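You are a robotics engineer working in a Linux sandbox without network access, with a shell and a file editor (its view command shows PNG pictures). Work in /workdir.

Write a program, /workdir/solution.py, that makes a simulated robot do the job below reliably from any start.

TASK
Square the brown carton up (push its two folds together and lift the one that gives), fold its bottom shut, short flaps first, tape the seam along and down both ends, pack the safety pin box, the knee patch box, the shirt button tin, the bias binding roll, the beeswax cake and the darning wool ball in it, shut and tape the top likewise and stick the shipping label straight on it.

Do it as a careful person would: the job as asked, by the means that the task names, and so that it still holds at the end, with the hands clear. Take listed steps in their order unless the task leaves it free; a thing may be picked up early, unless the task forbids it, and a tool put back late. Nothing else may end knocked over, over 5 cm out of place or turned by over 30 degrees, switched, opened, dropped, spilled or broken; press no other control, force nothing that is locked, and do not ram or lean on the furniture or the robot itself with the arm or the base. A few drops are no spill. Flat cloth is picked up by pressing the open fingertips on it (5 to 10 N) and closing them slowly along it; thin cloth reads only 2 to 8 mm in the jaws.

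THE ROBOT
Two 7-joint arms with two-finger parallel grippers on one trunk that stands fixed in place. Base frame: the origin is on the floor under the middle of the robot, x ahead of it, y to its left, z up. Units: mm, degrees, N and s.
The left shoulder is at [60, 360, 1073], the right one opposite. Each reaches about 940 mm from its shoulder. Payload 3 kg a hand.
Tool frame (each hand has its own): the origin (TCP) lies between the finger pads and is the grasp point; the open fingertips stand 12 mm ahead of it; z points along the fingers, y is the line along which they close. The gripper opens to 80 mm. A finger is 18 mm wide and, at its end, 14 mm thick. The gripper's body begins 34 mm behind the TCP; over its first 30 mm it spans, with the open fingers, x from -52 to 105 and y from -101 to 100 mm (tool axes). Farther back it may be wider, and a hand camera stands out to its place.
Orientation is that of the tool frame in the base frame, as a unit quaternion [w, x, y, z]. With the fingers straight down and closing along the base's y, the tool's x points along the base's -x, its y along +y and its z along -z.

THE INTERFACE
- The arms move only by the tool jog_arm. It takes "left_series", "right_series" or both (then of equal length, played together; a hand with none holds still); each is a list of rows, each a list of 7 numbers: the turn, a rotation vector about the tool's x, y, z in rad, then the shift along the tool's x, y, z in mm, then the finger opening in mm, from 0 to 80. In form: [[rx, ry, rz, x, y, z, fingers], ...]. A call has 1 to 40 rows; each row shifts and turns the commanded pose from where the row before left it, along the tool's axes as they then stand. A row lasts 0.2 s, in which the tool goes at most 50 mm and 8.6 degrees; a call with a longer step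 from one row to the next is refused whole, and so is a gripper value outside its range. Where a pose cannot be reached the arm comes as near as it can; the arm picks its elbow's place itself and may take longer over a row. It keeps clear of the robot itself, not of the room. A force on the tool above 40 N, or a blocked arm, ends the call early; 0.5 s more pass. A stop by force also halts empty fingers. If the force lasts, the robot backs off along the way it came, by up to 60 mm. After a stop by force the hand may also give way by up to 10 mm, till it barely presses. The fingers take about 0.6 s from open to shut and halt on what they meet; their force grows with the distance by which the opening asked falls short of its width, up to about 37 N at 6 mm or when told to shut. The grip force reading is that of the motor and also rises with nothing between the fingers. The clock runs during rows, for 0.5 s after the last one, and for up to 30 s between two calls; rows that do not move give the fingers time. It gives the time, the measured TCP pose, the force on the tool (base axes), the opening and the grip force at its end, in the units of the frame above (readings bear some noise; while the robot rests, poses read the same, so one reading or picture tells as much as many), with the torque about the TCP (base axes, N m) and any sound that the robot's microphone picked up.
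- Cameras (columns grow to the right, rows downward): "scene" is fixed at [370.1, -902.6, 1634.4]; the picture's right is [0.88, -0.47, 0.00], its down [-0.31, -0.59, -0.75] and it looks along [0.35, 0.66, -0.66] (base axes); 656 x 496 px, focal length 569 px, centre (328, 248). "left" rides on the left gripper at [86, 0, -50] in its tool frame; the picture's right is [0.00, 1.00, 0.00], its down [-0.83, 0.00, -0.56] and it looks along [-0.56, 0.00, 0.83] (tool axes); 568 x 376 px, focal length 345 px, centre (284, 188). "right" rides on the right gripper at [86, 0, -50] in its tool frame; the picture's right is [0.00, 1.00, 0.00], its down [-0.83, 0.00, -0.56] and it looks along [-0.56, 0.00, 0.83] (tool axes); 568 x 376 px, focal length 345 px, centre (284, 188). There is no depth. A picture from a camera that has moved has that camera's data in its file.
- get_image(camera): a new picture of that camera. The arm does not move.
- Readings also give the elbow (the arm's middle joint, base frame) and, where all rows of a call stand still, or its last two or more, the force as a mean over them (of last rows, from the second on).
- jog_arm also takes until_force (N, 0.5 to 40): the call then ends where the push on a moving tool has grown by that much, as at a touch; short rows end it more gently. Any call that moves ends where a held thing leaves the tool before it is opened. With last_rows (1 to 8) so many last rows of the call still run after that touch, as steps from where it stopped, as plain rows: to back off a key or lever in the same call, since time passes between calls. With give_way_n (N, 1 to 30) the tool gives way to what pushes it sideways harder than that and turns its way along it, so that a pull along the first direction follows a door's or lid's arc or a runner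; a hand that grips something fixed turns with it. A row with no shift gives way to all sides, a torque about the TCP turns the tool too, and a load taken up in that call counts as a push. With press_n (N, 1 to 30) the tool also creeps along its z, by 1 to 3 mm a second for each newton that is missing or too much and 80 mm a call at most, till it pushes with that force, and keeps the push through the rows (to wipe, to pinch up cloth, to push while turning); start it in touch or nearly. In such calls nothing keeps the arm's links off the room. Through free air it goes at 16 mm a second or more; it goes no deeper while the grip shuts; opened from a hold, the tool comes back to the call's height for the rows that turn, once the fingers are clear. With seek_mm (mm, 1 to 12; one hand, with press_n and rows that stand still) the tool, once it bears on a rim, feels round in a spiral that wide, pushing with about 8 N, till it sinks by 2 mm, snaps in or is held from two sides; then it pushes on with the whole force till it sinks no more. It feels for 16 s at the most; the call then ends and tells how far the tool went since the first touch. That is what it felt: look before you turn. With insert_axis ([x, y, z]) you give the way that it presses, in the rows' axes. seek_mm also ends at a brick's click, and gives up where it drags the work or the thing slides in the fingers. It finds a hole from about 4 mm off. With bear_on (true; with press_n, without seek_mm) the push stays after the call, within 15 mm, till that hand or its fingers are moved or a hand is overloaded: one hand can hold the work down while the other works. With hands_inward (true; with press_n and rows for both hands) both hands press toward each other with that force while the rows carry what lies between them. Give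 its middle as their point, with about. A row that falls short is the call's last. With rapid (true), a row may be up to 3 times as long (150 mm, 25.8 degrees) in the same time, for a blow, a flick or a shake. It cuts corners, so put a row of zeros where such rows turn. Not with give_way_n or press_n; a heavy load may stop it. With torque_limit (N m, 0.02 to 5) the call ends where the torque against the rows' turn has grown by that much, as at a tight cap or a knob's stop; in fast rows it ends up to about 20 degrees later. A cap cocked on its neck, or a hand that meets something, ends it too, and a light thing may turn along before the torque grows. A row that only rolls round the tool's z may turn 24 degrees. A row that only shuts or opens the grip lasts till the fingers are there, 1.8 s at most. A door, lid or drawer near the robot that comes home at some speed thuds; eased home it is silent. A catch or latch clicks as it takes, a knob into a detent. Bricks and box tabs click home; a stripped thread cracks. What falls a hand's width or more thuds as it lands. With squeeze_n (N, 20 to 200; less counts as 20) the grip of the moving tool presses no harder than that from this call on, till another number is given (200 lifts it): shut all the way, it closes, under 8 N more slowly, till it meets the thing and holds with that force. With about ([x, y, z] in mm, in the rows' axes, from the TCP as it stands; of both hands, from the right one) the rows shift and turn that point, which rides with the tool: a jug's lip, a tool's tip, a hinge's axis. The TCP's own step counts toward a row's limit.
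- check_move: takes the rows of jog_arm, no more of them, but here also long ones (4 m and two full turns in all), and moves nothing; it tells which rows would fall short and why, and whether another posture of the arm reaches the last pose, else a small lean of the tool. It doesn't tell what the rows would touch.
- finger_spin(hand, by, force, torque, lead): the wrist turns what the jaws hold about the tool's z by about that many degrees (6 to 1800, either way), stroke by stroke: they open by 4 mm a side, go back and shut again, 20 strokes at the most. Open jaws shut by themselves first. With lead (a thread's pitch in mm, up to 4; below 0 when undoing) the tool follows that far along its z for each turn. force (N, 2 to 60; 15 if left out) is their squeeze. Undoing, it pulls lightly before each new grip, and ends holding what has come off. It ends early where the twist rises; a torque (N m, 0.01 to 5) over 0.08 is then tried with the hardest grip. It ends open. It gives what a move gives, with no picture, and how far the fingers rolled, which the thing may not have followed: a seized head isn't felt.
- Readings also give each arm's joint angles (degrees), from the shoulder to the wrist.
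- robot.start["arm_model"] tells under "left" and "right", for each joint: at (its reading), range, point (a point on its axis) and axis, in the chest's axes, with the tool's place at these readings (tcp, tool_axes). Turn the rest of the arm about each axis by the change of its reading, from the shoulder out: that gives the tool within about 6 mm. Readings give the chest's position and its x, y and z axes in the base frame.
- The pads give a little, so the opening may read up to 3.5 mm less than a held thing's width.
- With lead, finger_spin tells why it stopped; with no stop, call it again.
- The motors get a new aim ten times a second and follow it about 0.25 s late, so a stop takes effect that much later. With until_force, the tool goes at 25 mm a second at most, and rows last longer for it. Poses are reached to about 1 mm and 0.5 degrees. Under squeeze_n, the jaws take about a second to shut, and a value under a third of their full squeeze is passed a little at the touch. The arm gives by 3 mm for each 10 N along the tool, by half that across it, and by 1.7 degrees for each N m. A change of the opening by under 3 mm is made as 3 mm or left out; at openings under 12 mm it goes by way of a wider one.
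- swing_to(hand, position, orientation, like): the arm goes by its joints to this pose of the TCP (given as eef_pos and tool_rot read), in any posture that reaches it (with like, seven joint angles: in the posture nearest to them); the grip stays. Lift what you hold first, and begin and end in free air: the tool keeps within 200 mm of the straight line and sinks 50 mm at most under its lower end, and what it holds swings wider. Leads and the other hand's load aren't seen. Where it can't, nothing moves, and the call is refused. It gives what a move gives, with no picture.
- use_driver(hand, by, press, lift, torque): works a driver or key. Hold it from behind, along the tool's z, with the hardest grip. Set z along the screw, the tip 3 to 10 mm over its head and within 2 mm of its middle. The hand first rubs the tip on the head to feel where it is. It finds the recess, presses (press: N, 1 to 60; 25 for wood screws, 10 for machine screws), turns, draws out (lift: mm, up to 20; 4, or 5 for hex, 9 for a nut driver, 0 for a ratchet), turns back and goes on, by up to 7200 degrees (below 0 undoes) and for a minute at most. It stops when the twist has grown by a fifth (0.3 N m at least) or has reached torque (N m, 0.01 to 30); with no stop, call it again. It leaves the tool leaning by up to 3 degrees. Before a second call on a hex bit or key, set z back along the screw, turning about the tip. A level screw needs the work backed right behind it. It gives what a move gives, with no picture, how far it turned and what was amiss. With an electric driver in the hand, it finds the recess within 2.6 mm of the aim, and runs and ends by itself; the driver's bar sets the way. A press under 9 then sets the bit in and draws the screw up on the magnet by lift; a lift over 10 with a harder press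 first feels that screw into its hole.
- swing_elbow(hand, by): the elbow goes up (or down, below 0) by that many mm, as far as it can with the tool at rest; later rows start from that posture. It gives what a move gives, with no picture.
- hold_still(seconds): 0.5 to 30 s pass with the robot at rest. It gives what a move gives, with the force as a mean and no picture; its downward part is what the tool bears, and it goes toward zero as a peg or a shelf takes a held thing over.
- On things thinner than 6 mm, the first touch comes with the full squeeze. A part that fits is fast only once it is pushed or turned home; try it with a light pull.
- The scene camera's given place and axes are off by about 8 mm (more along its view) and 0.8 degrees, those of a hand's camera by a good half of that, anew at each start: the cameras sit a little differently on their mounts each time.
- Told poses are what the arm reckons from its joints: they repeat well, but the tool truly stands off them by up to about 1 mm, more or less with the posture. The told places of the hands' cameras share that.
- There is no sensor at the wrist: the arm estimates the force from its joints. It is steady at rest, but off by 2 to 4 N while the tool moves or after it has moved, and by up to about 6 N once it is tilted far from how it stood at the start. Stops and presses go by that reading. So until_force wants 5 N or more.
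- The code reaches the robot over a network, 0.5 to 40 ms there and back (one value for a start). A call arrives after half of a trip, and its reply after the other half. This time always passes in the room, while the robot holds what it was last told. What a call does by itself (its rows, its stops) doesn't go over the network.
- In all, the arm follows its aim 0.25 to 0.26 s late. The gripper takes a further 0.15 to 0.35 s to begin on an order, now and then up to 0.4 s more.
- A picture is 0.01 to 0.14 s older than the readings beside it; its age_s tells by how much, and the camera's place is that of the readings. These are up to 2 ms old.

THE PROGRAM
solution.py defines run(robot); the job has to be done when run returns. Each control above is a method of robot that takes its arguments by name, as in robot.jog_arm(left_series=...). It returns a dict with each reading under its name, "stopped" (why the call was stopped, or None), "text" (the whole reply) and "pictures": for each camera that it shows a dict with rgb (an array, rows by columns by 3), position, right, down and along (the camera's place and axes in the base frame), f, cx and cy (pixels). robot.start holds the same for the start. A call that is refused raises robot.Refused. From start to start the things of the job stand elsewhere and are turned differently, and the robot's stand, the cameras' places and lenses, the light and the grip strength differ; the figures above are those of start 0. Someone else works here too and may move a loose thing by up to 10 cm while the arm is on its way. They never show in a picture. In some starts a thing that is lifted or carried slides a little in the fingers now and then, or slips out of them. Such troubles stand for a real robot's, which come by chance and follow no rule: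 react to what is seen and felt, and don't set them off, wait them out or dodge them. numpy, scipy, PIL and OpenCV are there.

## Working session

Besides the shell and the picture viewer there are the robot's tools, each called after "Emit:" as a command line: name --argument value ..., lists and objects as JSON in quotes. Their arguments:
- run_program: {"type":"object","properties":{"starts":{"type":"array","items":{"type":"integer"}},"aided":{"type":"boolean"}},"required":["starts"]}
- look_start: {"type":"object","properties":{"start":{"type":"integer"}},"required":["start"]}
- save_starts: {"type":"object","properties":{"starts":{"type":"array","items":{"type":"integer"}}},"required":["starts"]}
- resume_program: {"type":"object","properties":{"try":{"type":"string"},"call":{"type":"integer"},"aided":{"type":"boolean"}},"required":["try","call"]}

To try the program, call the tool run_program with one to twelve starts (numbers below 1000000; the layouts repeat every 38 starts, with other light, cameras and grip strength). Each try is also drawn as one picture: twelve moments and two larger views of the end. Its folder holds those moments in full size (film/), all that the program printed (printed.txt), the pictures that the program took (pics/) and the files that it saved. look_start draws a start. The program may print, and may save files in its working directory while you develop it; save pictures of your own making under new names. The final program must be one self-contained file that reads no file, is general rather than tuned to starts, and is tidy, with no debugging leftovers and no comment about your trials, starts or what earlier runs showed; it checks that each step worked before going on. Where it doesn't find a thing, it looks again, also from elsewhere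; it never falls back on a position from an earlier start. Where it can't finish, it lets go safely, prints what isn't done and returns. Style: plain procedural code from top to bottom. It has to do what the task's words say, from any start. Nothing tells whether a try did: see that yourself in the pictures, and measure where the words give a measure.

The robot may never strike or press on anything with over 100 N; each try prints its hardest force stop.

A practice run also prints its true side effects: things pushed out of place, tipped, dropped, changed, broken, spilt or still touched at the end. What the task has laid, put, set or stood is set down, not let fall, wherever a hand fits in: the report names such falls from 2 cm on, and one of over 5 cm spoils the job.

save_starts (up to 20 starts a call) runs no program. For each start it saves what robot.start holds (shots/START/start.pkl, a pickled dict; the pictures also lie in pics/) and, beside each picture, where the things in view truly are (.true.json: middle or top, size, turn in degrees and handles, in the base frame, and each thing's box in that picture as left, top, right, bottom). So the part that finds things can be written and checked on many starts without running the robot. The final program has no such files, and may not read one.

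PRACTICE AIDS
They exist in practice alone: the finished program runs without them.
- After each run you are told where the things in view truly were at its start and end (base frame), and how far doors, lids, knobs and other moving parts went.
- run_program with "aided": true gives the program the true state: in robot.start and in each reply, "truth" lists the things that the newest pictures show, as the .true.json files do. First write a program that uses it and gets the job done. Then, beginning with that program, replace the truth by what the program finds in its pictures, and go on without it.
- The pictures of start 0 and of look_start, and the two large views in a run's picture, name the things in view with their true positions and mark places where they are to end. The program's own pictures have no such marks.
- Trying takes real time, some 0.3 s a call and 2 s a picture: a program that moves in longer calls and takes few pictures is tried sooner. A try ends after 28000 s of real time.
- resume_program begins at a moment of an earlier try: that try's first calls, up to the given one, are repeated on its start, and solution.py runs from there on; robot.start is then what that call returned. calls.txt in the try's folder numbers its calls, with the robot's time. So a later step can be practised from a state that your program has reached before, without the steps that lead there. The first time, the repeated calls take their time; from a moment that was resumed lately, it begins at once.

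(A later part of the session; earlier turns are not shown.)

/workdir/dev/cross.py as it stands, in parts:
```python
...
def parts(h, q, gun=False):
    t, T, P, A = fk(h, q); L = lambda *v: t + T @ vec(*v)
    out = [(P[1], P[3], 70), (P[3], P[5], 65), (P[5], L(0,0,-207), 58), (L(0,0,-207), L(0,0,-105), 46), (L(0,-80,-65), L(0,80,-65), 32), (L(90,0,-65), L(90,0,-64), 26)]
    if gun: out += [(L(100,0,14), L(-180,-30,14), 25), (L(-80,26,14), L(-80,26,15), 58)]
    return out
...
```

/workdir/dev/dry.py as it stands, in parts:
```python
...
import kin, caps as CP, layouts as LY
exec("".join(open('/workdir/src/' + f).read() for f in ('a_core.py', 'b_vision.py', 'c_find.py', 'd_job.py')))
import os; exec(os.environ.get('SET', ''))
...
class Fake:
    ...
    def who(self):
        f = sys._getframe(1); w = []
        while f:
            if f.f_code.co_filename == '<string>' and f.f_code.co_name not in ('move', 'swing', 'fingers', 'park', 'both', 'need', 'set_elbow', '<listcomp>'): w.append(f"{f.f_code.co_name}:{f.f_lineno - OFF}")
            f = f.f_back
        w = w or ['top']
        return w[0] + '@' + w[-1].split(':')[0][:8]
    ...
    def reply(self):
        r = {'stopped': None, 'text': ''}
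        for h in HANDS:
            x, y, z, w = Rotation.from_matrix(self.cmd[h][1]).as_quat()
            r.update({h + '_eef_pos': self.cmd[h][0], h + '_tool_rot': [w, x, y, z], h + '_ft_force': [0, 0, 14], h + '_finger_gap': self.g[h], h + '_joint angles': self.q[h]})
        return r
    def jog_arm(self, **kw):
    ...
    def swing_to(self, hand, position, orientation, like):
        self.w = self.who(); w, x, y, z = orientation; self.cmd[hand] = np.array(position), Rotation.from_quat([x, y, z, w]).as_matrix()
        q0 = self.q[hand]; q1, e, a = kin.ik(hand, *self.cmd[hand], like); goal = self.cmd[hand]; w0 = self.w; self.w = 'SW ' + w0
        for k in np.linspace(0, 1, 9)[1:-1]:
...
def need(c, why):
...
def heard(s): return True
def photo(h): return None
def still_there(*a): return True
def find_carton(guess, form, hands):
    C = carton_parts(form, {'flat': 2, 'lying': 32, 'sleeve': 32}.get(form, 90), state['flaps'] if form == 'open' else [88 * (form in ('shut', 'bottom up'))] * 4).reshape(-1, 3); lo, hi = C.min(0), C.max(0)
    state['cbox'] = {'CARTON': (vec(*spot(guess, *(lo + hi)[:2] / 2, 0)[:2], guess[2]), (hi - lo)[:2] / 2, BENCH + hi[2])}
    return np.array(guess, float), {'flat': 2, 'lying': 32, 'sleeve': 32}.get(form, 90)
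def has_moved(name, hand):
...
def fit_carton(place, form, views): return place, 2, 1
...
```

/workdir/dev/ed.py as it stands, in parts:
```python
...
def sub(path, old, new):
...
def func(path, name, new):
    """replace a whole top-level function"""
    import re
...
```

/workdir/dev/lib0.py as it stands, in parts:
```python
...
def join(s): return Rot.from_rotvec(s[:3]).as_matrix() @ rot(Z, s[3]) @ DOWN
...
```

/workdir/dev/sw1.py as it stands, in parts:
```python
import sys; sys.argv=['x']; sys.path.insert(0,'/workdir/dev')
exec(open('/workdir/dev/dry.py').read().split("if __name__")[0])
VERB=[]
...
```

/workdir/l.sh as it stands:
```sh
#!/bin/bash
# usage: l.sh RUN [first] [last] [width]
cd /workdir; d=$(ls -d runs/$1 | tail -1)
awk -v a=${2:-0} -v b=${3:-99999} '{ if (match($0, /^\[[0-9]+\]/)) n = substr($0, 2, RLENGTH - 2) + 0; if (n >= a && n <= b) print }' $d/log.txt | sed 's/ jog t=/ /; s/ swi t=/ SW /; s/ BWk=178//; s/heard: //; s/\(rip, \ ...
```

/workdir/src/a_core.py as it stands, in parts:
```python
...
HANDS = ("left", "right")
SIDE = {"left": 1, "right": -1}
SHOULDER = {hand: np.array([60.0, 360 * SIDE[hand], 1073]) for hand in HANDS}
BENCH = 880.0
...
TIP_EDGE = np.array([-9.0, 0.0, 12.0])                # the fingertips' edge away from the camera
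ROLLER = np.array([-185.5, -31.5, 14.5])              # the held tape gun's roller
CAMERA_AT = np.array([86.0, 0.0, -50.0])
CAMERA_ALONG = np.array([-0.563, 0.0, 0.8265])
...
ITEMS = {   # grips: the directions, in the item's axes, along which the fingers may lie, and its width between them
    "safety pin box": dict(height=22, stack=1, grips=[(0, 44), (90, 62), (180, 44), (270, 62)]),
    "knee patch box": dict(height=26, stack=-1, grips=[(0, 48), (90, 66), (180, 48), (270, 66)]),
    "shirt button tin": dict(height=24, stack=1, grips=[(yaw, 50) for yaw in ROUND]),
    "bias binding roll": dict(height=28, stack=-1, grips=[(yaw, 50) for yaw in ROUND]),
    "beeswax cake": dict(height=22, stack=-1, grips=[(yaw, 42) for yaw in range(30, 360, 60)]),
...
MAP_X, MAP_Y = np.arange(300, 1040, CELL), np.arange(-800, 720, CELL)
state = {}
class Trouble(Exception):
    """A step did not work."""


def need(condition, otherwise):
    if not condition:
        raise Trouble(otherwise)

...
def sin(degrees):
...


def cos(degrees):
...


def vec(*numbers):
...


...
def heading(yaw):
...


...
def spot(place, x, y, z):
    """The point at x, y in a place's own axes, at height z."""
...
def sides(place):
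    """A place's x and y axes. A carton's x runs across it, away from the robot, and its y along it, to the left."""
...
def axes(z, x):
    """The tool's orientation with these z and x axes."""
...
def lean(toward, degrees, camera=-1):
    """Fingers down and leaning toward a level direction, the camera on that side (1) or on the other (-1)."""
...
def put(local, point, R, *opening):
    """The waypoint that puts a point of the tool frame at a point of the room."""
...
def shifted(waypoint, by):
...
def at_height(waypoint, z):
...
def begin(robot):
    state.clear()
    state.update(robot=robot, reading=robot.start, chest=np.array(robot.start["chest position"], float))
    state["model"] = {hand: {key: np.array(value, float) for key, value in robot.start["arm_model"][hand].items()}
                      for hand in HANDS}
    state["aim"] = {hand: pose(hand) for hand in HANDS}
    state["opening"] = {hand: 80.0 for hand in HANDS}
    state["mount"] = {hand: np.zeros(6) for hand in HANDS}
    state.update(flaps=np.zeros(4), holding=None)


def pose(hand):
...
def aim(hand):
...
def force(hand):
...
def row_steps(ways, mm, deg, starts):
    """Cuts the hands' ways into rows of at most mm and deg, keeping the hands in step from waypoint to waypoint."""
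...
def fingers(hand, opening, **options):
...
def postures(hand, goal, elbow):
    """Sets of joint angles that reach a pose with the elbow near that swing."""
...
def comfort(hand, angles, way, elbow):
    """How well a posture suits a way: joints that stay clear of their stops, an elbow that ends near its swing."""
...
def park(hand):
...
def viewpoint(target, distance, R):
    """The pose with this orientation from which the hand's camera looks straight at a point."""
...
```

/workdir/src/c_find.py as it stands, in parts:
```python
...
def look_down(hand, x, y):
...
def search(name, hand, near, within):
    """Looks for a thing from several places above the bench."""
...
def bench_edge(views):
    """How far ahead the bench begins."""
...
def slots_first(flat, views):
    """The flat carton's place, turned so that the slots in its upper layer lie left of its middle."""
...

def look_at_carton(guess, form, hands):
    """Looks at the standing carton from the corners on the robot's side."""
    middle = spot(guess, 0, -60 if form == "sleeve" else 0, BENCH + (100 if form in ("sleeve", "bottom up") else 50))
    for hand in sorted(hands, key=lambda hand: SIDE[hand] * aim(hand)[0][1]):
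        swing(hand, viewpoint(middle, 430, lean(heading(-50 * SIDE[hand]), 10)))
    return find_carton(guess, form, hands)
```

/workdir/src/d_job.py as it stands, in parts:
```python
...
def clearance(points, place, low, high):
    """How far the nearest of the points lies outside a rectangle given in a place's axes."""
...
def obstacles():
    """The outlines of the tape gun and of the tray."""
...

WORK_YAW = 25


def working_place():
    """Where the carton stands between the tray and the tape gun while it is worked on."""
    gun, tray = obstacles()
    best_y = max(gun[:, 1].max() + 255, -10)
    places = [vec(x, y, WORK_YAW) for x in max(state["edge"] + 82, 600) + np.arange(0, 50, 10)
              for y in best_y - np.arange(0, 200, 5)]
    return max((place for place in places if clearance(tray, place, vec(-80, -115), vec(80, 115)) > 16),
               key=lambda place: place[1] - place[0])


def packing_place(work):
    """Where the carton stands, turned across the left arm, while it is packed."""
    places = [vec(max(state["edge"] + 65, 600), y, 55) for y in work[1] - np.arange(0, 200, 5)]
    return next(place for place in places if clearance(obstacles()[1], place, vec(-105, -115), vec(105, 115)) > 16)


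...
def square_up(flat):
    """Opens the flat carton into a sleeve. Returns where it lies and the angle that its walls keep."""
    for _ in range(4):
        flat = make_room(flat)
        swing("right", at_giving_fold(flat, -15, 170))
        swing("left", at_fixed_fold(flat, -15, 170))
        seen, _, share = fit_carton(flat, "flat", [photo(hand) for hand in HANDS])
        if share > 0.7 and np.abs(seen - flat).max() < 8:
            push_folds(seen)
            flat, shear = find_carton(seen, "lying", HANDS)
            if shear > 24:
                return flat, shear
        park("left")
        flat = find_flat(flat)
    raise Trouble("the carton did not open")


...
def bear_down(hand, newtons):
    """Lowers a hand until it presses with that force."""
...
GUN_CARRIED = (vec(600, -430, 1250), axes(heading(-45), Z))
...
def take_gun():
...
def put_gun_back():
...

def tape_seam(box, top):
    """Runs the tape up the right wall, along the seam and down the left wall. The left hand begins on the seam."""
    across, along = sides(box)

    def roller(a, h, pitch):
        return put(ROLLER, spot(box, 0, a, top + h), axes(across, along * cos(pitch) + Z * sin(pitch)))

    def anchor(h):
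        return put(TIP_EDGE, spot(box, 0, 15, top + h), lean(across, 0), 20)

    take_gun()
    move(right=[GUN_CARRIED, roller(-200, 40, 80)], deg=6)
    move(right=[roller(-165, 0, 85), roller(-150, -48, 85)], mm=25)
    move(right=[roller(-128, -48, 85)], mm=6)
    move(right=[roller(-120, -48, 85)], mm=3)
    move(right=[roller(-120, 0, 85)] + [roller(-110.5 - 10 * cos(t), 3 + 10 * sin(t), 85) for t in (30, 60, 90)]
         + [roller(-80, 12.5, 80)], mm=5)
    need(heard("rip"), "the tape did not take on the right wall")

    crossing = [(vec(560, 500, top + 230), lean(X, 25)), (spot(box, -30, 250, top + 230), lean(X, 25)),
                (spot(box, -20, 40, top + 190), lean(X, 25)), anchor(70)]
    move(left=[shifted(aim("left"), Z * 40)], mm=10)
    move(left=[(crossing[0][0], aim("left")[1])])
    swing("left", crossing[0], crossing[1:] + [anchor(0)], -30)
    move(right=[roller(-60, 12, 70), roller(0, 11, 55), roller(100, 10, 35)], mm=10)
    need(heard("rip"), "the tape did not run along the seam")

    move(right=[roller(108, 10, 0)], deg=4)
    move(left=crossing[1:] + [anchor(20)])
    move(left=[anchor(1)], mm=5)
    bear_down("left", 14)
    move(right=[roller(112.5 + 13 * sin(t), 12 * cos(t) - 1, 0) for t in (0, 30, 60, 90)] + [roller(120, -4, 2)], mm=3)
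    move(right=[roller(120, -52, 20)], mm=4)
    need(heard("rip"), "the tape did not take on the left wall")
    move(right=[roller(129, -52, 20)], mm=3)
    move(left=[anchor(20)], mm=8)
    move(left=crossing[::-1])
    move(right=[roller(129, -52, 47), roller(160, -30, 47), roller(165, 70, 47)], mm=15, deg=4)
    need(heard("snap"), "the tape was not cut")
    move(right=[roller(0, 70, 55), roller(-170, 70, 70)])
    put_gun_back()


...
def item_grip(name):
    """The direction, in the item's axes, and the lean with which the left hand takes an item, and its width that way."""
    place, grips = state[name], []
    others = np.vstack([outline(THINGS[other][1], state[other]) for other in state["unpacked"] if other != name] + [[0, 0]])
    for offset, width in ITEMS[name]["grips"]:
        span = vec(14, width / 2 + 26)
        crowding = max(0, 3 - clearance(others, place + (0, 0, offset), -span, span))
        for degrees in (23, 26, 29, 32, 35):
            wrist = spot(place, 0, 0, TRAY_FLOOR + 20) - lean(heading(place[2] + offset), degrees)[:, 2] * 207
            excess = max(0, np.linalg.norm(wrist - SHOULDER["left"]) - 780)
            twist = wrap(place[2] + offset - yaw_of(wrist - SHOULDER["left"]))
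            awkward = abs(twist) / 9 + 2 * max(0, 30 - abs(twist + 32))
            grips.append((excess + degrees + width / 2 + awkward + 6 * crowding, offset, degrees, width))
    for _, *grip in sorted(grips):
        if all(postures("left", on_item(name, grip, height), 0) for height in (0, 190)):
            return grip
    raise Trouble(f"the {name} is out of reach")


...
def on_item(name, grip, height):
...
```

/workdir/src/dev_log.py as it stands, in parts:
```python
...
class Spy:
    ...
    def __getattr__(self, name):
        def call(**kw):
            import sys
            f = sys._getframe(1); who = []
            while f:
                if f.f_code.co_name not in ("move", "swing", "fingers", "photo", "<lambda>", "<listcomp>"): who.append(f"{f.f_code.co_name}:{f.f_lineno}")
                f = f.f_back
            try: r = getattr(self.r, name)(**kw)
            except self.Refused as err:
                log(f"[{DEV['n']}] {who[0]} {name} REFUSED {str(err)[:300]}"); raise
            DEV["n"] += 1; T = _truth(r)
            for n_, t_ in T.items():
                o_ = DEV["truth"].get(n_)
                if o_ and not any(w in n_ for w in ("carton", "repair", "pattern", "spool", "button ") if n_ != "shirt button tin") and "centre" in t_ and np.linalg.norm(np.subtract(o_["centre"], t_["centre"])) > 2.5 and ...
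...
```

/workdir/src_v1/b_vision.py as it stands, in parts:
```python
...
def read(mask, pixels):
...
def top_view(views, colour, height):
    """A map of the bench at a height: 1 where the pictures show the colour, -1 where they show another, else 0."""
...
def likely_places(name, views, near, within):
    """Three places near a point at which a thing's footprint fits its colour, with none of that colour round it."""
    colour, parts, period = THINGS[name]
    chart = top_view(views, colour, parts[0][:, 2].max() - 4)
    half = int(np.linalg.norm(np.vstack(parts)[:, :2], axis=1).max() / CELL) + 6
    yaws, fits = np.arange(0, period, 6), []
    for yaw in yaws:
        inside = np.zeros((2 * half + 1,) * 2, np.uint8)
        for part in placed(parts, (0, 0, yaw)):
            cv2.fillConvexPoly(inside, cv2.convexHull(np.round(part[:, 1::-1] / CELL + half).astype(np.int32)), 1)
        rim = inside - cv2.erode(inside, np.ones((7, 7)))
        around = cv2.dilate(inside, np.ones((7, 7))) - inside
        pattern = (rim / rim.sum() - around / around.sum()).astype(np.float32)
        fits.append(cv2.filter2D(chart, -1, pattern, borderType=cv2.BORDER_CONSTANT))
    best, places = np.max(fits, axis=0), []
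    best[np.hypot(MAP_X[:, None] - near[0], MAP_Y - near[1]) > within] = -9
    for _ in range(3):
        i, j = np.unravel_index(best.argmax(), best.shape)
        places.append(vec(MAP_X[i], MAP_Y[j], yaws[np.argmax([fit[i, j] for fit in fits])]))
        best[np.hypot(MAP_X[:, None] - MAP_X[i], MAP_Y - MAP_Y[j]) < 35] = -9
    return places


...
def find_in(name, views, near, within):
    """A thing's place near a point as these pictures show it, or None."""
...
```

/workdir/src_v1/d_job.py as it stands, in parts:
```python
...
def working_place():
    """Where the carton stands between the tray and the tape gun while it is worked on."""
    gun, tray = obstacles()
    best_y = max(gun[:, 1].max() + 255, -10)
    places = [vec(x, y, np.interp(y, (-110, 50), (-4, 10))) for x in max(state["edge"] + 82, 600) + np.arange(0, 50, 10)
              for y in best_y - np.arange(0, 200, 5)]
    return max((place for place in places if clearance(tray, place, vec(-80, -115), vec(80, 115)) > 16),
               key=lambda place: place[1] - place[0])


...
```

```bash
cd /workdir && for s in 0 16 3 9; do echo "== $s"; ./l.sh "080_start$s" 0 999 170 | grep -E "tape_seam|fit (bottom|shut)|find tape" | sed 's/tape_seam://' | head -24; done
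```

```text
== 0
   find tape gun [ 709.5 -440.2   -1.2] [0.83, 0.56, 0.54] true ([708.0, -441.0, 909.0], 0.0)
   fit bottom up [624.2 -50.    0.9] -> [618.8 -45.3   3.6] shear 86.8 share 0.88 
   find tape gun [ 7.090e+02 -4.398e+02 -3.000e-01] [0.83, 0.5, 0.4] true ([708.0, -441.0, 909.0], 0.0)
[102] 1005 220 |l 617,24,1063.1 F=0.6,-2.9,11.8 g=35.3 |r 617,-244,1275.9 F=4.8,-1.8,-5.3 g=22.0
[103] 1006 222 |l 617,24,1063.1 F=1.5,-3.0,11.2 g=35.3 |r 615,-211,1186.9 F=3.8,0.6,-6.2 g=22.0 TIGHT r j5=-155
[104] 1007 223 |l 617,24,1063.1 F=0.9,-2.2,11.3 g=35.3 |r 614,-192,1186.9 F=4.5,-7.6,-3.9 g=22.0 C[539, -65, 1002]/-84/90 
[105] 1008 224 |l 617,24,1063.1 F=1.0,-2.1,11.2 g=35.3 |r 613,-184,1186.7 F=5.8,-7.7,-4.1 g=22.7
[106] 1009 230 |l 617,24,1063.1 F=2.1,-1.9,11.8 g=35.3 |r 609,-124,1250.8 F=6.7,-2.9,2.9 g=22.0 <rip+ rip> C[539, -65, 1001]/-84/90 
[107] 1015 231 |l 616,24,1095.2 F=0.7,0.8,0.7 g=35.6 |r 610,-124,1250.8 F=7.0,-2.2,3.1 g=22.0
[108] 1016 236 |l 681,519,1278.0 F=1.4,-1.5,0.1 g=35.6
[109] 1017 SW 240 |l 680,520,1278.0 F=-1.4,-0.5,0.7 g=35.6 |r 610,-124,1250.8 F=4.8,-2.1,2.4 g=22.0 q=-17,1,0,95,8,60,-19
[110] 1018 247 |r 590,188,1191.6 F=2.3,-1.6,1.5 g=22.0 <rip+ rip>
[111] 1021 250 |r 587,248,1090.5 F=2.6,-1.6,-6.3 g=22.0
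[112] 1022 255 |l 609,-32,1079.8 F=1.2,-2.6,-1.1 g=19.4 |r 587,247,1090.4 F=5.9,0.1,-5.3 g=22.0
[113] 1023 256 |l 609,-31,1061.3 F=-0.9,-3.1,3.2 g=19.8 |r 587,247,1090.4 F=6.1,0.0,-5.4 g=22.0
[118] 1025 264 |l 609,-31,1061.2 F=-1.3,-0.2,13.6 g=19.8 |r 586,259,1082.4 F=3.6,-1.0,-5.0 g=22.0
[119] 1026 265 |l 609,-31,1061.2 F=-1.2,-0.3,13.4 g=19.8 |r 588,238,1089.3 F=4.5,-1.1,-6.0 g=22.0
TROUBLE the tape did not take on the left wall ['tape_bottom:1182', '1027']
== 16
   find tape gun [ 5.917e+02 -4.199e+02  2.000e-01] [0.89, 0.55, 0.34] true ([593.0, -420.0, 909.0], 0.0)
   fit bottom up [599.1 -15.5   5.1] -> [588.5 -17.6  10.1] shear 90.2 share 0.97 
   find tape gun [ 5.934e+02 -4.201e+02 -4.000e-01] [0.89, 0.63, 0.63] true ([593.0, -420.0, 909.0], 0.0)
[109] 1005 237 |l 586,57,1063.3 F=0.3,-3.5,10.7 g=35.9 |r 610,-216,1276.1 F=-0.3,1.0,-8.9 g=21.9 TIGHT r j5=-164
[110] 1006 238 |l 586,57,1063.3 F=0.3,-3.8,10.5 g=35.9 |r 604,-182,1188.0 F=1.5,1.2,-7.5 g=21.9 TIGHT r j5=-162
[111] 1007 240 |l 586,57,1063.3 F=0.5,-3.7,10.2 g=35.9 |r 600,-161,1187.9 F=0.5,0.8,-8.6 g=21.9 TIGHT r j5=-158
[112] 1008 241 |l 586,58,1063.6 F=-0.4,-2.2,10.8 g=35.9 |r 600,-155,1187.9 F=1.0,-3.3,-8.0 g=21.9 TIGHT r j5=-157 C[512, -32, 1002]/-80/90 
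[113] 1009 246 |l 586,57,1063.4 F=0.9,-2.3,10.2 g=36.1 |r 589,-98,1249.6 F=0.5,0.7,-4.7 g=21.9 <rip+ rip> C[512, -32, 1001]/-80/90 
[114] 1015 248 |l 586,57,1099.2 F=1.7,-1.4,-1.1 g=36.3
[115] 1016 251 |l 680,518,1278.6 F=-0.1,-3.6,-0.1 g=36.3
[116] 1017 SW 255 |l 680,520,1278.0 F=-0.3,-1.5,-1.1 g=36.3 q=-20,1,3,95,8,60,-18
[117] 1018 262 |r 535,211,1191.4 F=1.0,0.2,-4.8 g=21.9 <rip+ rip>
[118] 1021 264 |r 525,270,1090.9 F=0.4,2.1,-5.3 g=21.9
[119] 1022 269 |l 578,-4,1080.4 F=-0.1,-1.6,2.6 g=20.5
[120] 1023 271 |l 577,-5,1061.9 F=-1.3,-1.7,3.0 g=20.5
[124] 1025 276 |l 578,-6,1061.1 F=0.2,-3.7,11.3 g=20.5 |r 520,284,1083.4 F=-0.7,8.2,-9.7 g=21.9 <rip> C[513, -33, 1001]/-80/90 
[125] 1026 278 |l 578,-6,1061.1 F=0.1,-4.3,11.2 g=20.5 |r 526,261,1089.9 F=-0.1,3.9,-9.7 g=21.9 <rip>
[126] 1028 279 |l 578,-6,1061.1 F=0.2,-4.1,11.1 g=20.5 |r 525,269,1089.5 F=0.2,1.4,-9.0 g=21.9
[127] 1029 281 |l 577,-4,1081.1 F=1.1,-0.6,0.0 g=20.5 |r 525,269,1089.5 F=0.5,1.4,-9.1 g=21.9 C[512, -33, 1001]/-80/90 
[128] 1030 286 |l 680,520,1279.1 F=-1.5,-2.3,0.7 g=20.5 |r 525,268,1090.1 F=0.6,1.2,-9.5 g=21.9
[129] 1031 290 |r 529,245,1275.6 F=0.1,1.7,-9.9 g=21.9 <snap>
[130] 1033 293 |r 599,-154,1303.0 F=1.3,1.1,-9.3 g=21.9
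   fit bottom up [588.5 -17.6  10.1] -> [588.6 -17.7  10. ] shear 89.9 share 0.99 
   fit shut [599.3 -11.6   4.6] -> [594.2 -13.8   6. ] shear 90.3 share 0.96 
== 3
   find tape gun [ 751.2 -332.1   -5.2] [0.77, 0.57, 0.45] true ([751.0, -334.0, 909.0], -5.0)
   fit bottom up [668.  -12.3   5.5] -> [659.5 -18.8  11. ] shear 89.8 share 0.99 
   find tape gun [ 751.9 -333.4   -5.5] [0.83, 0.58, 0.52] true ([751.0, -334.0, 909.0], -5.0)
[93] 1005 196 |l 654,60,1062.8 F=-0.3,-3.1,11.9 g=35.2 |r 683,-217,1275.9 F=-1.7,-1.9,-5.0 g=21.9 TIGHT r j5=-163 C[584, -35, 1002]/-79/90 
[94] 1006 198 |l 654,60,1062.8 F=0.8,-2.7,11.0 g=35.2 |r 676,-183,1187.6 F=-2.5,-2.1,-4.8 g=21.9 TIGHT r j5=-164 C[584, -35, 1001]/-79/90 
[95] 1007 199 |l 654,60,1062.8 F=0.4,-2.5,11.5 g=35.2 |r 672,-162,1187.7 F=-2.3,-2.9,-5.1 g=21.9 TIGHT r j5=-161 C[584, -35, 1002]/-79/90 
[96] 1008 200 |l 654,61,1063.1 F=-0.8,-0.6,11.8 g=35.2 |r 672,-156,1188.1 F=-1.3,-7.8,-3.4 g=21.9 TIGHT r j5=-160 C[584, -34, 1002]/-79/90 
[97] 1009 206 |l 654,60,1063.0 F=1.0,-2.0,10.9 g=35.2 |r 659,-98,1249.5 F=-0.5,-0.7,-1.4 g=21.9 <rip, rip> C[584, -35, 1001]/-79/90 
[98] 1015 207 |l 654,60,1095.2 F=0.4,-1.4,-1.9 g=35.9
[99] 1016 211 |l 681,519,1278.7 F=-0.7,-2.7,-0.6 g=35.9
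[100] 1017 SW 214 |l 679,520,1278.3 F=1.2,-0.2,-1.6 g=35.9 q=-15,0,-1,95,8,60,-19
[101] 1018 221 |r 599,209,1190.5 F=-1.5,-2.3,0.9 g=21.9 <rip, snap, rip> C[584, -34, 1002]/-79/90 
[102] 1021 224 |r 588,267,1089.0 F=-3.1,-0.7,1.0 g=22.1 C[584, -35, 1001]/-79/90 
[103] 1022 229 |l 648,-6,1080.5 F=-0.2,-2.0,-0.2 g=19.8
[104] 1023 230 |l 648,-6,1061.3 F=1.0,-2.3,2.6 g=19.8
[109] 1025 236 |l 648,-7,1060.8 F=1.1,-3.1,12.3 g=19.8 |r 584,280,1081.4 F=-3.1,4.1,-5.4 g=21.9 <rip>
[110] 1026 238 |l 648,-7,1060.8 F=1.1,-2.7,12.0 g=19.8 |r 589,259,1088.6 F=-1.7,1.2,-5.3 g=21.9 <rip> C[585, -36, 1001]/-79/90 
[111] 1028 239 |l 648,-7,1060.8 F=1.5,-2.8,11.7 g=19.8 |r 588,266,1088.3 F=-1.0,-0.6,-5.4 g=21.9
[112] 1029 241 |l 647,-6,1079.9 F=-0.5,-2.5,-1.7 g=19.8 |r 588,267,1088.3 F=-1.4,-0.2,-5.6 g=21.9 C[584, -35, 1001]/-79/90 
[113] 1030 246 |l 680,521,1278.1 F=0.9,-1.5,-1.7 g=19.8 |r 588,266,1088.5 F=-3.1,-1.7,-6.4 g=21.9
[114] 1031 250 |r 593,243,1274.0 F=-2.0,-2.4,-6.0 g=21.9 <snap>
[115] 1033 254 |r 670,-154,1302.3 F=-1.8,-1.4,-4.1 g=21.9
   fit bottom up [659.5 -18.8  11. ] -> [660.3 -18.5  10.8] shear 89.7 share 0.98 
== 9
   find tape gun [ 543.9 -435.1   -2.2] [0.8, 0.63, 0.45] true ([546.0, -435.0, 909.0], -3.0)
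   fit bottom up [601.5 -13.7   5.2] -> [591.9 -12.5  10.2] shear 90.2 share 0.99 
   find tape gun [ 545.7 -434.1   -3.8] [0.86, 0.61, 0.53] true ([546.0, -435.0, 909.0], -3.0)
[122] 1005 268 |l 589,59,1063.1 F=0.3,0.2,11.2 g=34.8 |r 613,-211,1276.7 F=-1.4,1.5,-3.5 g=21.9 TIGHT r j5=-164
[123] 1006 269 |l 589,59,1063.1 F=-0.4,0.2,12.0 g=34.8 |r 606,-177,1188.5 F=-1.7,0.9,-4.1 g=21.9 TIGHT r j5=-162
[124] 1007 270 |l 589,59,1063.1 F=0.0,0.5,11.4 g=34.8 |r 603,-156,1188.3 F=-2.0,-0.1,-3.2 g=21.9 TIGHT r j5=-158
[125] 1008 272 |l 589,59,1063.1 F=-0.7,0.6,12.2 g=34.8 |r 602,-150,1187.9 F=-2.1,-4.3,-4.5 g=21.9 TIGHT r j5=-157
[126] 1009 277 |l 589,59,1062.8 F=0.9,-0.4,10.7 g=35.0 |r 591,-92,1251.8 F=0.0,-0.2,4.5 g=21.9 <rip+ rip>
[127] 1015 279 |l 588,60,1096.5 F=0.1,-0.5,-1.8 g=35.7 C[515, -28, 1001]/-79/90 
[128] 1016 282 |l 681,519,1277.8 F=-0.1,-0.7,-0.7 g=35.7 |r 591,-92,1251.9 F=-2.5,-0.9,5.0 g=21.9
[129] 1017 SW 285 |l 680,520,1278.1 F=0.3,3.2,-0.5 g=35.7 |r 591,-92,1251.9 F=-2.8,0.7,4.9 g=21.9 q=-17,0,1,96,7,60,-18
[130] 1018 293 |r 536,215,1192.4 F=-1.2,-0.4,2.0 g=22.0 <rip+ rip>
[131] 1021 295 |r 526,274,1091.6 F=-2.3,1.8,-0.3 g=21.9
[132] 1022 300 |l 580,1,1079.4 F=1.3,0.6,-1.5 g=19.8
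[133] 1023 302 |l 580,0,1061.1 F=0.7,-0.5,1.2 g=19.8
[137] 1025 307 |l 581,-1,1060.7 F=1.8,-2.6,10.5 g=19.8 |r 522,288,1083.3 F=-3.6,8.7,-4.8 g=21.9 <rip> C[516, -29, 1001]/-80/90 
[138] 1026 309 |l 581,-1,1060.7 F=1.2,-1.9,11.6 g=19.8 |r 527,265,1090.2 F=-2.3,3.3,-1.6 g=21.9 <rip>
[139] 1028 310 |l 581,-1,1060.7 F=1.5,-2.7,10.6 g=19.8 |r 526,274,1090.4 F=-0.5,1.4,-3.0 g=21.9
[140] 1029 311 |l 580,1,1079.3 F=0.7,0.6,-2.9 g=19.8 C[515, -29, 1001]/-80/90 
[141] 1030 316 |l 680,520,1277.7 F=-1.1,1.0,-1.1 g=19.8
[142] 1031 320 |r 530,249,1275.9 F=-2.9,1.5,-4.0 g=21.9 <snap>
[143] 1033 324 |r 601,-147,1302.6 F=-2.5,1.1,-3.9 g=21.9
   fit bottom up [591.9 -12.5  10.2] -> [590.3 -13.2  10.1] shear 89.7 share 0.98 
```

```bash
cd /workdir && ./l.sh 080_start1 85 999 200 | tail -14; echo; ./l.sh 080_start3 0 999 230 | tail -12; echo; ./l.sh 080_start9 0 999 230 | tail -42 | cut -c1-200; ls runs | tail -12
```

```text
   fit bottom up [600.4 -45.6   2. ] -> [592.8 -44.8   7.3] shear 89.9 share 0.93 
==== 3 taping the bottom call 94 cpu 14 [592.8 -44.8   7.3]
[95] take_gun:968 SW 206 |l 592,27,1062.9 F=1.8,1.1,13.3 g=34.8 |r 606,-454,1113.8 F=-1.0,-0.3,0.5 g=79.5 q=2,-0,-11,113,0,68,-11
[96] has_moved:519 photo right
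   find tape gun [ 652.1 -436.     1.6] [0.91, 0.53, 0.43] true ([651.0, -435.0, 909.0], 2.0)
[97] take_gun:972 208 |l 591,27,1062.9 F=1.8,-0.3,13.0 g=34.8 |r 608,-455,959.6 F=-0.3,-0.7,0.8 g=49.6
[98] take_gun:973 210 |l 591,27,1062.9 F=1.4,0.4,13.3 g=34.8 |r 607,-455,923.7 F=-0.9,-1.1,0.8 g=49.6
[99] take_gun:974 photo right
[100] take_gun:975 211 |l 591,27,1062.9 F=1.2,0.3,13.4 g=34.8 |r 608,-454,923.5 F=-1.7,-1.0,1.0 g=22.0
[101] take_gun:978 214 |l 591,27,1062.8 F=0.7,0.5,13.4 g=34.8 |r 607,-455,1144.3 F=0.2,-0.7,-3.9 g=22.0 <tape [651, -436, 1130]/2/1>
[102] take_gun:979 photo right
[103] tape_seam:1005 221 |l 591,27,1062.8 F=1.4,0.3,12.9 g=34.8 |r 604,-244,1276.8 F=-0.1,-1.9,-4.3 g=22.0 TIGHT r j5=-163
[104] tape_seam:1006 223 |r 601,-218,1215.1 F=0.4,-1.2,0.5 g=0.0 TIGHT r j5=-162 <thud> <stopped in row 4 (right hand): the held thing left the tool> C[514, -55, 1001]/-83/90 BBFk=86  <shipping [612, 
TROUBLE a move was stopped: stopped in row 4 (right hand): the held thing left the tool; the commanded pose is now the measured one ['tape_bottom:1182', 'tape_seam:1006', 'move:196']

[219] take_item:1073 SW 486 |l 822,363,1097.6 F=1.0,-0.6,-0.8 g=59.6 q=-1,26,1,86,-0,45,-180 C[693, 52, 927]/-35/90 FTF=-74 
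[220] has_moved:519 photo left
   find bias binding roll [897.  358.8   0. ] [1.0, 0.0, 0.0] true ([896.0, 356.0, 899.0], -164.0)
[221] take_item:1076 488 |l 897,359,937.3 F=0.1,-0.5,-0.1 g=69.7
[222] take_item:1077 490 |l 896,360,907.7 F=-0.3,-3.0,1.1 g=69.7 C[693, 52, 927]/-35/90 
[223] still_there:530 photo left
   still bias binding roll [ 2.1  0.6 -0.3] 0.92
[224] take_item:1079 492 |l 896,359,907.9 F=-0.3,-3.1,0.9 g=49.2 <binding [896, 359, 899]/-164/0>
[225] pack:1099 495 |l 821,359,1106.9 F=0.3,-1.2,-1.3 g=49.2 C[693, 52, 927]/-35/90 FTF=-74  <binding [821, 359, 1098]/-164/0>
[225] pack:1100 swing_to REFUSED it found no way there; nothing moved
[225] pack:1100 swing_to REFUSED it found no way there; nothing moved
TROUBLE no posture reaches a pose ['pack_items:1209', 'pack:1100']

[186] find_carton:607 photo left
[187] find_carton:607 photo right
   fit open [599.2 -10.7   4.5] -> [598.   -9.7   4.2] shear 89.7 share 0.96 [  1. -49.   0. -49.]
[188] park:279 SW 430 |r 420,-430,1229.4 F=-0.1,0.2,-2.6 g=40.3 q=-11,-34,0,128,0,86,-11 C[676, -4, 927]/-86/90 LTF=-47 
[189] take_near_flap:784 SW 431 |l 520,-1,1135.2 F=0.3,2.2,0.8 g=39.7 q=32,4,6,104,-1,72,-47 C[676, -4, 927]/-86/90 LTF=-47 RTF=-48 
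[190] take_near_flap:785 433 |l 520,-0,1075.9 F=1.2,0.3,-0.3 g=63.6
[191] take_near_flap:786 434 |l 520,-0,1035.5 F=0.5,-0.2,1.9 g=63.6
[192] pinch:755 436 |l 520,-1,1035.3 F=0.3,-0.2,2.2 g=3.4 C[674, -5, 927]/-86/90 LTF=-47 RTF=-48 
[193] drag_round:914 440 |l 544,-65,1035.9 F=0.3,0.5,-1.3 g=3.4 C[646, 52, 927]/-35/90 LTF=-47 RTF=-48 
[194] open_top:1199 442 |l 544,-64,1035.6 F=-0.6,0.7,-1.3 g=30.4 C[644, 53, 927]/-35/90 LTF=-47 RTF=-48 
[195] open_top:1200 443 |l 543,-64,1129.8 F=1.0,0.8,-2.1 g=30.4
[196] look_at_carton:620 SW 445 |l 467,149,1203.6 F=0.4,1.5,-0.9 g=30.4 q=26,-24,0,126,5,68,-25 C[644, 53, 927]/-35/90 LTF=-47 
[197] look_at_carton:620 SW 447 |r 467,-168,1203.1 F=-0.3,0.8,0.7 g=40.3 q=23,-26,1,128,5,69,-28 C[644, 53, 927]/-35/90 LTF=-47 RTF=-48 
[198] find_carton:607 photo left
[199] find_carton:607 photo right
   fit open [600. -10.  55.] -> [599.2  -9.5  54.8] shear 90.3 share 0.96 [  1. -47.   2. -49.]
[200] splay_flaps:888 SW 450 |r 564,-60,1129.8 F=-2.9,-1.0,-1.1 g=40.3 q=76,-6,-45,121,5,46,-28
[201] splay_flaps:888 SW 453 |l 635,40,1130.1 F=-0.6,0.7,-0.5 g=30.4 q=-4,24,35,83,7,79,-98
[202] splay_flaps:889 455 |l 635,41,1042.5 F=1.0,0.8,-0.1 g=40.5 |r 564,-60,1042.4 F=-1.6,-2.0,1.0 g=40.3
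[203] splay_flaps:891 464 |l 675,98,970.9 F=0.3,0.2,0.6 g=40.5 |r 523,-118,970.4 F=1.8,-0.1,1.3 g=40.3 C[644, 51, 927]/-36/90 BTFk=-111 FTF=-108 
[204] splay_flaps:891 466 |l 675,98,1011.5 F=2.2,-1.3,-1.6 g=40.5 |r 523,-117,1011.7 F=0.2,0.8,-0.9 g=40.3 C[644, 52, 927]/-35/90 BTFk=-76 FTF=-74 
[205] splay_flaps:892 467 |l 675,97,1129.8 F=1.9,0.2,-1.6 g=40.5 |r 523,-118,1130.6 F=0.7,1.3,-1.1 g=40.3 C[644, 52, 927]/-35/90 BTFk=-76 FTF=-74 LTF=-47 RTF=-47 
[206] look_at_carton:620 SW 470 |l 466,149,1204.0 F=1.4,1.4,-1.4 g=40.5 q=25,-24,0,127,5,68,-26 C[644, 52, 927]/-35/90 BTFk=-76 LTF=-47 RTF=-47 
[207] look_at_carton:620 SW 472 |r 466,-168,1203.9 F=-1.1,1.0,-0.8 g=40.3 q=23,-26,0,128,5,69,-28 C[644, 52, 927]/-35/90 BTFk=-76 FTF=-74 LTF=-47 RTF=-47 
[208] find_carton:607 photo left
[209] find_carton:607 photo right
   fit open [599.2  -9.5  54.8] -> [598.6  -9.8  54.3] shear 89.8 share 0.94 [-80. -48. -74. -49.]
==== 6 packing call 209 cpu 28 [598.6  -9.8  54.3]
[210] park:279 SW 474 |r 420,-431,1230.2 F=1.0,-0.8,-0.7 g=40.3 q=-11,-34,-0,128,-0,86,-11 C[644, 52, 927]/-35/90 BTFk=-76 FTF=-74 LTF=-47 
[211] take_item:1073 SW 478 |l 459,226,1096.2 F=-0.6,1.3,1.0 g=40.5 q=23,-33,-1,153,-19,42,-136 C[644, 52, 927]/-35/90 FTF=-74 LTF=-47 
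[212] has_moved:519 photo left
   find safety pin box [528.2 237.7   9.8] [1.0, 0.24, 0.0] true ([528.0, 239.0, 896.0], 10.0)
[213] take_item:1076 480 |l 528,238,935.8 F=-2.0,2.5,2.6 g=64.4 C[667, 20, 935]/-43/90 FTF=-74 LTF=-90 
[214] take_item:1077 482 |l 527,238,906.0 F=-1.4,1.8,1.7 g=64.4 C[656, 9, 982]/-48/90 FTF=-73 LTF=-66 
[215] still_there:530 photo left C[656, 8, 982]/-48/90 FTF=-73 LTF=-66 
   still safety pin box [0.1 0.4 0.2] 0.91
[216] take_item:1079 484 |l 528,237,906.4 F=-1.1,3.5,-1.2 g=42.8 C[656, 8, 982]/-48/90 FTF=-73 LTF=-65 
[217] pack:1099 486 |l 454,225,1105.5 F=-1.3,1.7,-0.9 g=42.8 C[686, -26, 927]/-48/90 FTF=-73 LTF=-49  <pin [455, 225, 1095]/10/0>
[218] pack:1100 SW 489 |l 575,51,1119.6 F=1.1,2.0,-1.7 g=42.8 q=32,8,6,103,-25,72,-79 C[686, -26, 927]/-48/90 BTFk=-75 FTF=-73 LTF=-49 
[219] pack:1101 491 |l 620,18,937.8 F=-2.2,7.7,34.3 g=42.8 C[696, 34, 955]/-30/90 FTF=-74 LTF=-72  <pin [622, 22, 930]/54/38>
[220] pack:1102 492 |l 620,18,937.7 F=-1.3,1.3,3.1 g=42.8 <stopped in row 2 (left hand): the force on the tool passed its limit at 47 N (the readings are from after the stop)> C[696, 33, 954]/-30/90 F
TROUBLE a move was stopped: stopped in row 2 (left hand): the force on the tool passed its limit at 47 N (the readings are from after the stop); the commanded pose is now the measured one ['pack_items
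079_start5
079_start9
080_start0
080_start1
080_start16
080_start2
080_start3
080_start34
080_start5
080_start9
081_start1
082_start1
```

```bash
cd /workdir && cat > /tmp/e.py <<'EOF'
import sys; sys.path.insert(0,'dev')
from ed import *
sub(D, "WORK_YAW = 25\n\n\n", "")
sub(D, "vec(x, y, WORK_YAW)", "vec(x, y, np.interp(y, (-110, 50), (-4, 10)))")
# survey
sub(A, "state.update(flaps=np.zeros(4), holding=None)", "state.update(edge=0, flaps=np.zeros(4), holding=None)")
sub(B, """    chart = top_view(views, colour, parts[0][:, 2].max() - 4)
""", """    chart = top_view(views, colour, parts[0][:, 2].max() - 4)
    chart[MAP_X < state["edge"] - 10] = -1
""")
func(C, "survey", '''
def calibrate(guess):
    """Looks at the flat carton from six sides to learn how each camera sits on its hand. Returns its place, or None."""
    views = []
    for hand in HANDS:
        state["mount"][hand] = np.zeros(6)
        for R in (lean(X, 34, 1), lean(-Y * SIDE[hand], 10), lean(X, 0)):
            swing(hand, viewpoint(spot(guess, 0, 0, BENCH), 420, R))
            views.append(photo(hand))
        park(hand)
    flat, _, share = fit_carton(slots_first(fit_carton(guess, "flat", views)[0], views), "flat", views, calibrate=True)
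    return flat if share > 0.78 else None


def survey():
    """Finds everything on the bench. Returns the flat carton's place."""
    views = []
    for hand, ys in (("left", [290]), ("right", [-420, -70])):
        views += [look_down(hand, x, y) for y in ys for x in (760, 560)]
        park(hand)
    state["edge"] = bench_edge(views)

    def locate(name, hand, near, within):
        state[name] = find_in(name, views, near, within)
        if state[name] is None:
            state[name] = search(name, hand, near, within)
            park(hand)
        return state[name]

    for guess in likely_places("flat carton", views, (640, -60), 280):
        flat = calibrate(guess)
        if flat is not None:
            break
    need(flat is not None, "the flat carton was not found")
    locate("tape gun", "right", (660, -370), 300)
    locate("label", "right", (600, -530), 300)
    tray = locate("tray", "left", (700, 280), 350)
    for name in ITEMS:
        locate(name, "left", tray, 170)
    return flat
''')
func(C, "look_at_carton", '''
def look_at_carton(guess, form, hands):
    """Looks at the standing carton from two sides: with both hands, or with the right one while the left one holds it."""
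    middle = spot(guess, 0, -60 if form == "sleeve" else 0, BENCH + (100 if form in ("sleeve", "bottom up") else 50))
    lookouts = [("right", 80), ("right", 25)] if len(hands) == 1 else [("left", -50), ("right", 50)]
    views = []
    for hand, yaw in sorted(lookouts, key=lambda lookout: SIDE[lookout[0]] * aim(lookout[0])[0][1]):
        swing(hand, viewpoint(middle, 430, lean(heading(yaw), 10)))
        views += [photo(hand)] if len(hands) == 1 else []
    return find_carton(guess, form, views or [photo(hand) for hand in hands])
''')
sub(C, '''def find_carton(guess, form, hands):
    """Looks at the carton from where the hands are. Returns its place and its walls' angle."""
    views = [photo(hand) for hand in hands]
''', '''def find_carton(guess, form, views):
    """The carton's place near a guess, and its walls' angle."""
''')
sub(D, 'find_carton(seen, "lying", HANDS)', 'find_carton(seen, "lying", [photo(hand) for hand in HANDS])')
# swing
func(A, "swing", '''
def swing_straight(hand, goal, then=(), elbow=0, allowed=lambda angles: True):
    """Takes a hand to a pose by its joints, in a posture that suits the way it then has to go. Returns whether it could."""
    choices = []
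    for change in (0, 25, -25, 50, -50):
        choices += [(comfort(hand, angles, [goal, *then], elbow), list(angles))
                    for angles in filter(allowed, postures(hand, goal, elbow + change))]
        if choices and max(choices)[0] > 12:
            break
    need(choices, "no posture reaches a pose")
    x, y, z, w = Rotation.from_matrix(goal[1]).as_quat()
    for _, angles in sorted(choices, reverse=True)[:4]:
        try:
            reading = state["robot"].swing_to(hand=hand, position=goal[0].tolist(), orientation=[w, x, y, z], like=angles)
        except state["robot"].Refused:
            continue
        state["aim"][hand] = goal[:2]
        return took(reading)
    return False


def swing(hand, goal, *how):
    """Swings a hand through free air to a pose, if need be by way of a pose higher up."""
    if not swing_straight(hand, goal, *how):
        higher = at_height(((aim(hand)[0] + goal[0] + SHOULDER[hand] + X * 450) / 3, lean(X, 0)), 1230)
        need(swing_straight(hand, higher) and swing_straight(hand, goal, *how), "the arm found no way to a pose")
''')
func(A, "move", '''
def took(reading):
    """Keeps the reading after a move. Returns False where until_force ended the move early."""
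    state["reading"], stopped = reading, reading["stopped"]
    state["sounds"] += "".join(line for line in reading["text"].splitlines() if line.startswith("heard"))
    if stopped:
        state["aim"] = {hand: pose(hand) for hand in HANDS}
        if "left the tool" in stopped:
            raise Slip("a thing slipped out of the fingers")
        need("as was asked" in stopped, "a move was stopped: " + stopped)
    return not stopped


def move(left=None, right=None, mm=35.0, deg=7.0, **options):
    """Moves the hands through lists of waypoints. Returns False where until_force ended the move early."""
    steps = row_steps({hand: way for hand, way in zip(HANDS, (left, right)) if way}, mm, deg, state["aim"])
    state["sounds"] = ""
    for first in range(1, len(next(iter(steps.values()))), 40):
        series = {}
        for hand, way in steps.items():
            part = [aim(hand)] + way[first:first + 40]
            series[hand + "_series"] = [
                [float(v) for v in (*Rotation.from_matrix(a[1].T @ b[1]).as_rotvec(), *(a[1].T @ (b[0] - a[0])), b[2])]
                for a, b in zip(part, part[1:])]
            state["aim"][hand], state["opening"][hand] = part[-1][:2], part[-1][2]
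        if not took(state["robot"].jog_arm(**series, **options)):
            return False
        for hand in steps:
            if hand + " hand out of reach" in state["reading"]["text"]:
                shortfall, state["aim"][hand] = np.linalg.norm(aim(hand)[0] - pose(hand)[0]), pose(hand)
                need(shortfall < 12, "a pose was out of reach")
    return True
''')
sub(A, '''    """A step did not work."""
''', '''    """A step did not work."""


class Slip(Trouble):
    """A thing fell out of the fingers."""
''')
sub(A, "state.update(edge=0, flaps=np.zeros(4), holding=None)", 'state.update(edge=0, flaps=np.zeros(4), holding=None, sounds="")')
func(D, "tape_seam", '''
def tape_seam(box, top):
    """Runs the tape up the right wall, along the seam and down the left wall. The left hand begins on the seam."""
    across, along = sides(box)
    offset = -10 * along

    def roller(a, h, pitch):
        return put(ROLLER, spot(box, 0, a, top + h) + offset, axes(across, along * cos(pitch) + Z * sin(pitch)))

    def press(stage, inward, newtons, stiffness):
        """Shifts the rest of the way until the roller presses that hard at this stage."""
        for _ in range(14):
            move(right=[roller(*stage)], mm=4)
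            missing = newtons + (force("right") - unloaded) @ inward
            if abs(missing) < 1 + stiffness / 4:
                return
            offset[:] += inward * np.clip(missing / stiffness, -4, 4)
        raise Trouble("the tape gun's roller did not find the carton")

    def anchor(h):
        return put(TIP_EDGE, spot(box, 0, 15, top + h), lean(across, 0), 20)

    take_gun()
    move(right=[GUN_CARRIED, roller(-200, 40, 80)], mm=48, deg=8)
    move(right=[roller(-160, 0, 85), roller(-145, -48, 85), roller(-130, -48, 85)], mm=25)
    unloaded = force("right")
    press((-119, -48, 85), along, 6, 1.3)
    move(right=[roller(-119, 0, 85)] + [roller(-110.5 - 9 * cos(t), 2.5 + 9 * sin(t), 85) for t in (30, 60, 90)], mm=5)
    need(heard("rip"), "the tape did not take on the right wall")
    press((-98, 11.5, 83), -Z, 9, 4)
    move(right=[roller(-80, 11.5, 80)], mm=5)

    crossing = [(vec(560, 500, top + 230), lean(X, 25)), (spot(box, -30, 250, top + 230), lean(X, 25)),
                (spot(box, -20, 40, top + 190), lean(X, 25)), anchor(70)]
    move(left=[shifted(aim("left"), Z * 40)], mm=10)
    move(left=[(crossing[0][0], aim("left")[1])], mm=48)
    swing("left", crossing[0], crossing[1:] + [anchor(0)], -30, lambda angles: angles[1] > 0)
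    move(right=[roller(-60, 11, 70), roller(0, 9.5, 55), roller(100, 8, 35)], mm=10)
    need(heard("rip"), "the tape did not run along the seam")

    move(right=[roller(106, 7, 0)], deg=4)
    move(left=crossing[1:] + [anchor(20)], mm=45)
    move(left=[anchor(1)], mm=5)
    bear_down("left", 15)
    offset += along * offset[2]
    move(right=[roller(111 + 13 * sin(t), 10 * cos(t) - 2, 0) for t in (20, 45, 70, 90)], mm=3)
    press((120, -6, 2), -along, 7, 3)
    press((119.5, -28, 11), -along, 7, 3)
    move(right=[roller(119, -52, 20)], mm=4)
    press((119, -52, 20), -along, 7, 2.5)
    move(right=[roller(130, -52, 20)], mm=3)
    move(left=[anchor(20)], mm=8)
    move(left=crossing[::-1], mm=45)
    move(right=[roller(130, -52, 47), roller(160, -30, 47), roller(165, 70, 47)], mm=15, deg=4)
    need(heard("snap"), "the tape was not cut")
    move(right=[roller(0, 70, 55), roller(-170, 70, 70)], mm=48)
    put_gun_back()
''')
func(D, "packing_place", '''
def flap_room(points, box):
    """How far the points stay from the upright carton's splayed flaps, seen from above."""
    return min(clearance(points, box, -half, half) for half in (vec(155, 112), vec(78, 172)))


def packing_place(work):
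    """Where the carton stands, turned across the left arm and well away from the items, while it is packed."""
    gun, tray = obstacles()
    items = np.array([state[name][:2] for name in ITEMS])

    def merit(place):
        room = min(clearance(things, place, vec(-105, -115), vec(105, 115)) for things in (gun, tray))
        return 10 * min(room, 16) + min(flap_room(items, place), 115) + place[1] / 10 + 2 * min(place[1] + 110, 0)

    return max((vec(max(state["edge"] + 65, 600), y, 55) for y in work[1] - np.arange(0, 200, 5)), key=merit)
''')
sub(D, '''            grips.append((excess + degrees + width / 2 + awkward + 6 * crowding, offset, degrees, width))
''', '''            tcp, R, _ = on_item(name, (offset, degrees, width), 0)
            hitting = max(0, 12 - flap_room((tcp + HAND_BODY @ R.T)[:, :2], state["box"]))
            grips.append((excess + degrees + width / 2 + awkward + 6 * (crowding + hitting), offset, degrees, width))
''')
sub(A, '''CAMERA_AT = ''', '''HAND_BODY = np.array([(x, y, z) for x, ys in ((-18, 101), (18, 101), (-52, 20), (105, 14)) for y in (-ys, 0, ys) for z in (-40, -170)])
CAMERA_AT = ''')
EOF
python3 /tmp/e.py && sed -i 's/^def find_carton(guess, form, hands)/def find_carton(guess, form, views)/' dev/dry.py && python3 - <<'EOF'
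s=open('/workdir/dev/dry.py').read()
s=s.replace("h + '_ft_force': [0, 0, 14]","h + '_ft_force': [0, 0, 14 + (h == 'left')]")
s=s.replace("exec(\"\".join(open('/workdir/src/' + f).read() for f in ('a_core.py', 'b_vision.py', 'c_find.py', 'd_job.py')))","exec(\"\".join(open('/workdir/src/' + f).read() for f in ('a_core.py', 'b_vision.py', 'c_find.py', 'd_job.py')).replace('if abs(missing) < 1 + stiffness / 4:', 'if True:').replace('offset = -10 * along', 'offset = 0 * along'))")
s=s.replace("('move', 'swing', 'fingers',","('move', 'swing', 'swing_straight', 'press', 'fingers',")
open('/workdir/dev/dry.py','w').write(s)
s=open('/workdir/src/dev_log.py').read()
s=s.replace('("move", "swing", "fingers",','("move", "swing", "swing_straight", "fingers",')
open('/workdir/src/dev_log.py','w').write(s)
EOF
time OMP_NUM_THREADS=1 python3 dev/dry.py "[0,1,2,3,5,9,11,16,33,34]" 6 2>&1 | head -70 | cut -c1-220
```

```text
2 388 [600. -10.   5.] [600. -80.  55.];  3 584 [666. -10.   5.] [649. -10.  55.];  11 532 [614.  42.   9.] [600.  22.  55.];  16 485 [600. -10.   5.] [600. -60.  55.];  0 536 [618. -50.   1.] [ 601. -110.   55.];  1 484
TROUBLE 34 no posture reaches a pose square_up:126@open_sle
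34 584 [ 666. -105.   -4.] [ 649. -140.   55.];  stand_on_end:159@open_sle REACH r    -479 [-56. -19.  91. 169.  23. -32. -77.]  1: [0]
stand_on_end:159@open_sle slack r       2 j6 [-56. -19.  91. 169.  23. -32. -77.]  1: [0]
stand_on_end:160@open_sle REACH r    -539 [-69. -25. 100. 164.  15. -32. -70.]  1: [0]
stand_on_end:160@open_sle slack r       2 j6 [-61. -41.  82. 166. -31. -32. -28.]  1: [0]
pinch:145@open_sle        REACH r    -544 [-73. -26. 102. 163.  15. -32. -70.]  1: [0]
pinch:145@open_sle        slack r       2 j6 [-73. -26. 102. 163.  15. -32. -70.]  1: [0]
stand_on_end:162@open_sle REACH r     -11 [-78. -23. 104. 156.   0. -32. -63.]  1: [0]
stand_on_end:162@open_sle slack r       2 j6 [-78. -23. 104. 156.   0. -32. -63.]  1: [0]
tape_seam:424@tape_bot    arms         -5 fore2/fore2  3: [5, 3, 0]
tape_seam:425@tape_bot    arms        -14 fore2/fore2  4: [5, 3, 0, 1]
tape_seam:428@tape_bot    arms        -14 fore2/fore2  4: [5, 0, 3, 1]
tape_seam:429@tape_bot    arms         -7 fore2/fore2  4: [5, 0, 3, 1]
tape_seam:430@tape_bot    arms        -13 fore2/fore2  4: [5, 3, 0, 1]
tape_seam:431@tape_bot    arms        -16 fore2/fore2  4: [5, 3, 0, 1]
tape_seam:432@tape_bot    arms        -16 fore2/fore2  4: [5, 3, 0, 1]
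tape_seam:433@tape_bot    arms        -16 fore2/fore2  4: [5, 3, 0, 1]
tape_seam:434@tape_bot    arms        -12 fore2/fore2  4: [5, 3, 0, 1]
SW look_at_carton:-2@fold_toparms        -34 wrist/body  9: [11, 3, 2, 9, 16]
look_at_carton:-2@fold_toparms        -32 wrist/body  9: [11, 3, 2, 9, 16]
SW fold_top:627@fold_top  arms        -40 wrist/body  9: [11, 3, 2, 9, 16]
SW tape_seam:419@tape_top obs l       -18 order tray/tip  8: [11, 33, 16, 1, 9]
take_label:533@label_to   slack r       4 j4 [-35. -28.  -6. 172.  85.  51. -23.]  1: [33]
take_label:534@label_to   slack r       6 j4 [-34. -27.  -6. 171.  86.  51. -23.]  1: [33]
take_label:539@label_to   slack r       6 j4 [-34. -32.  -7. 171.  89.  54. -26.]  1: [33]
real	2m25.229s
user	4m18.258s
sys	0m0.319s
```

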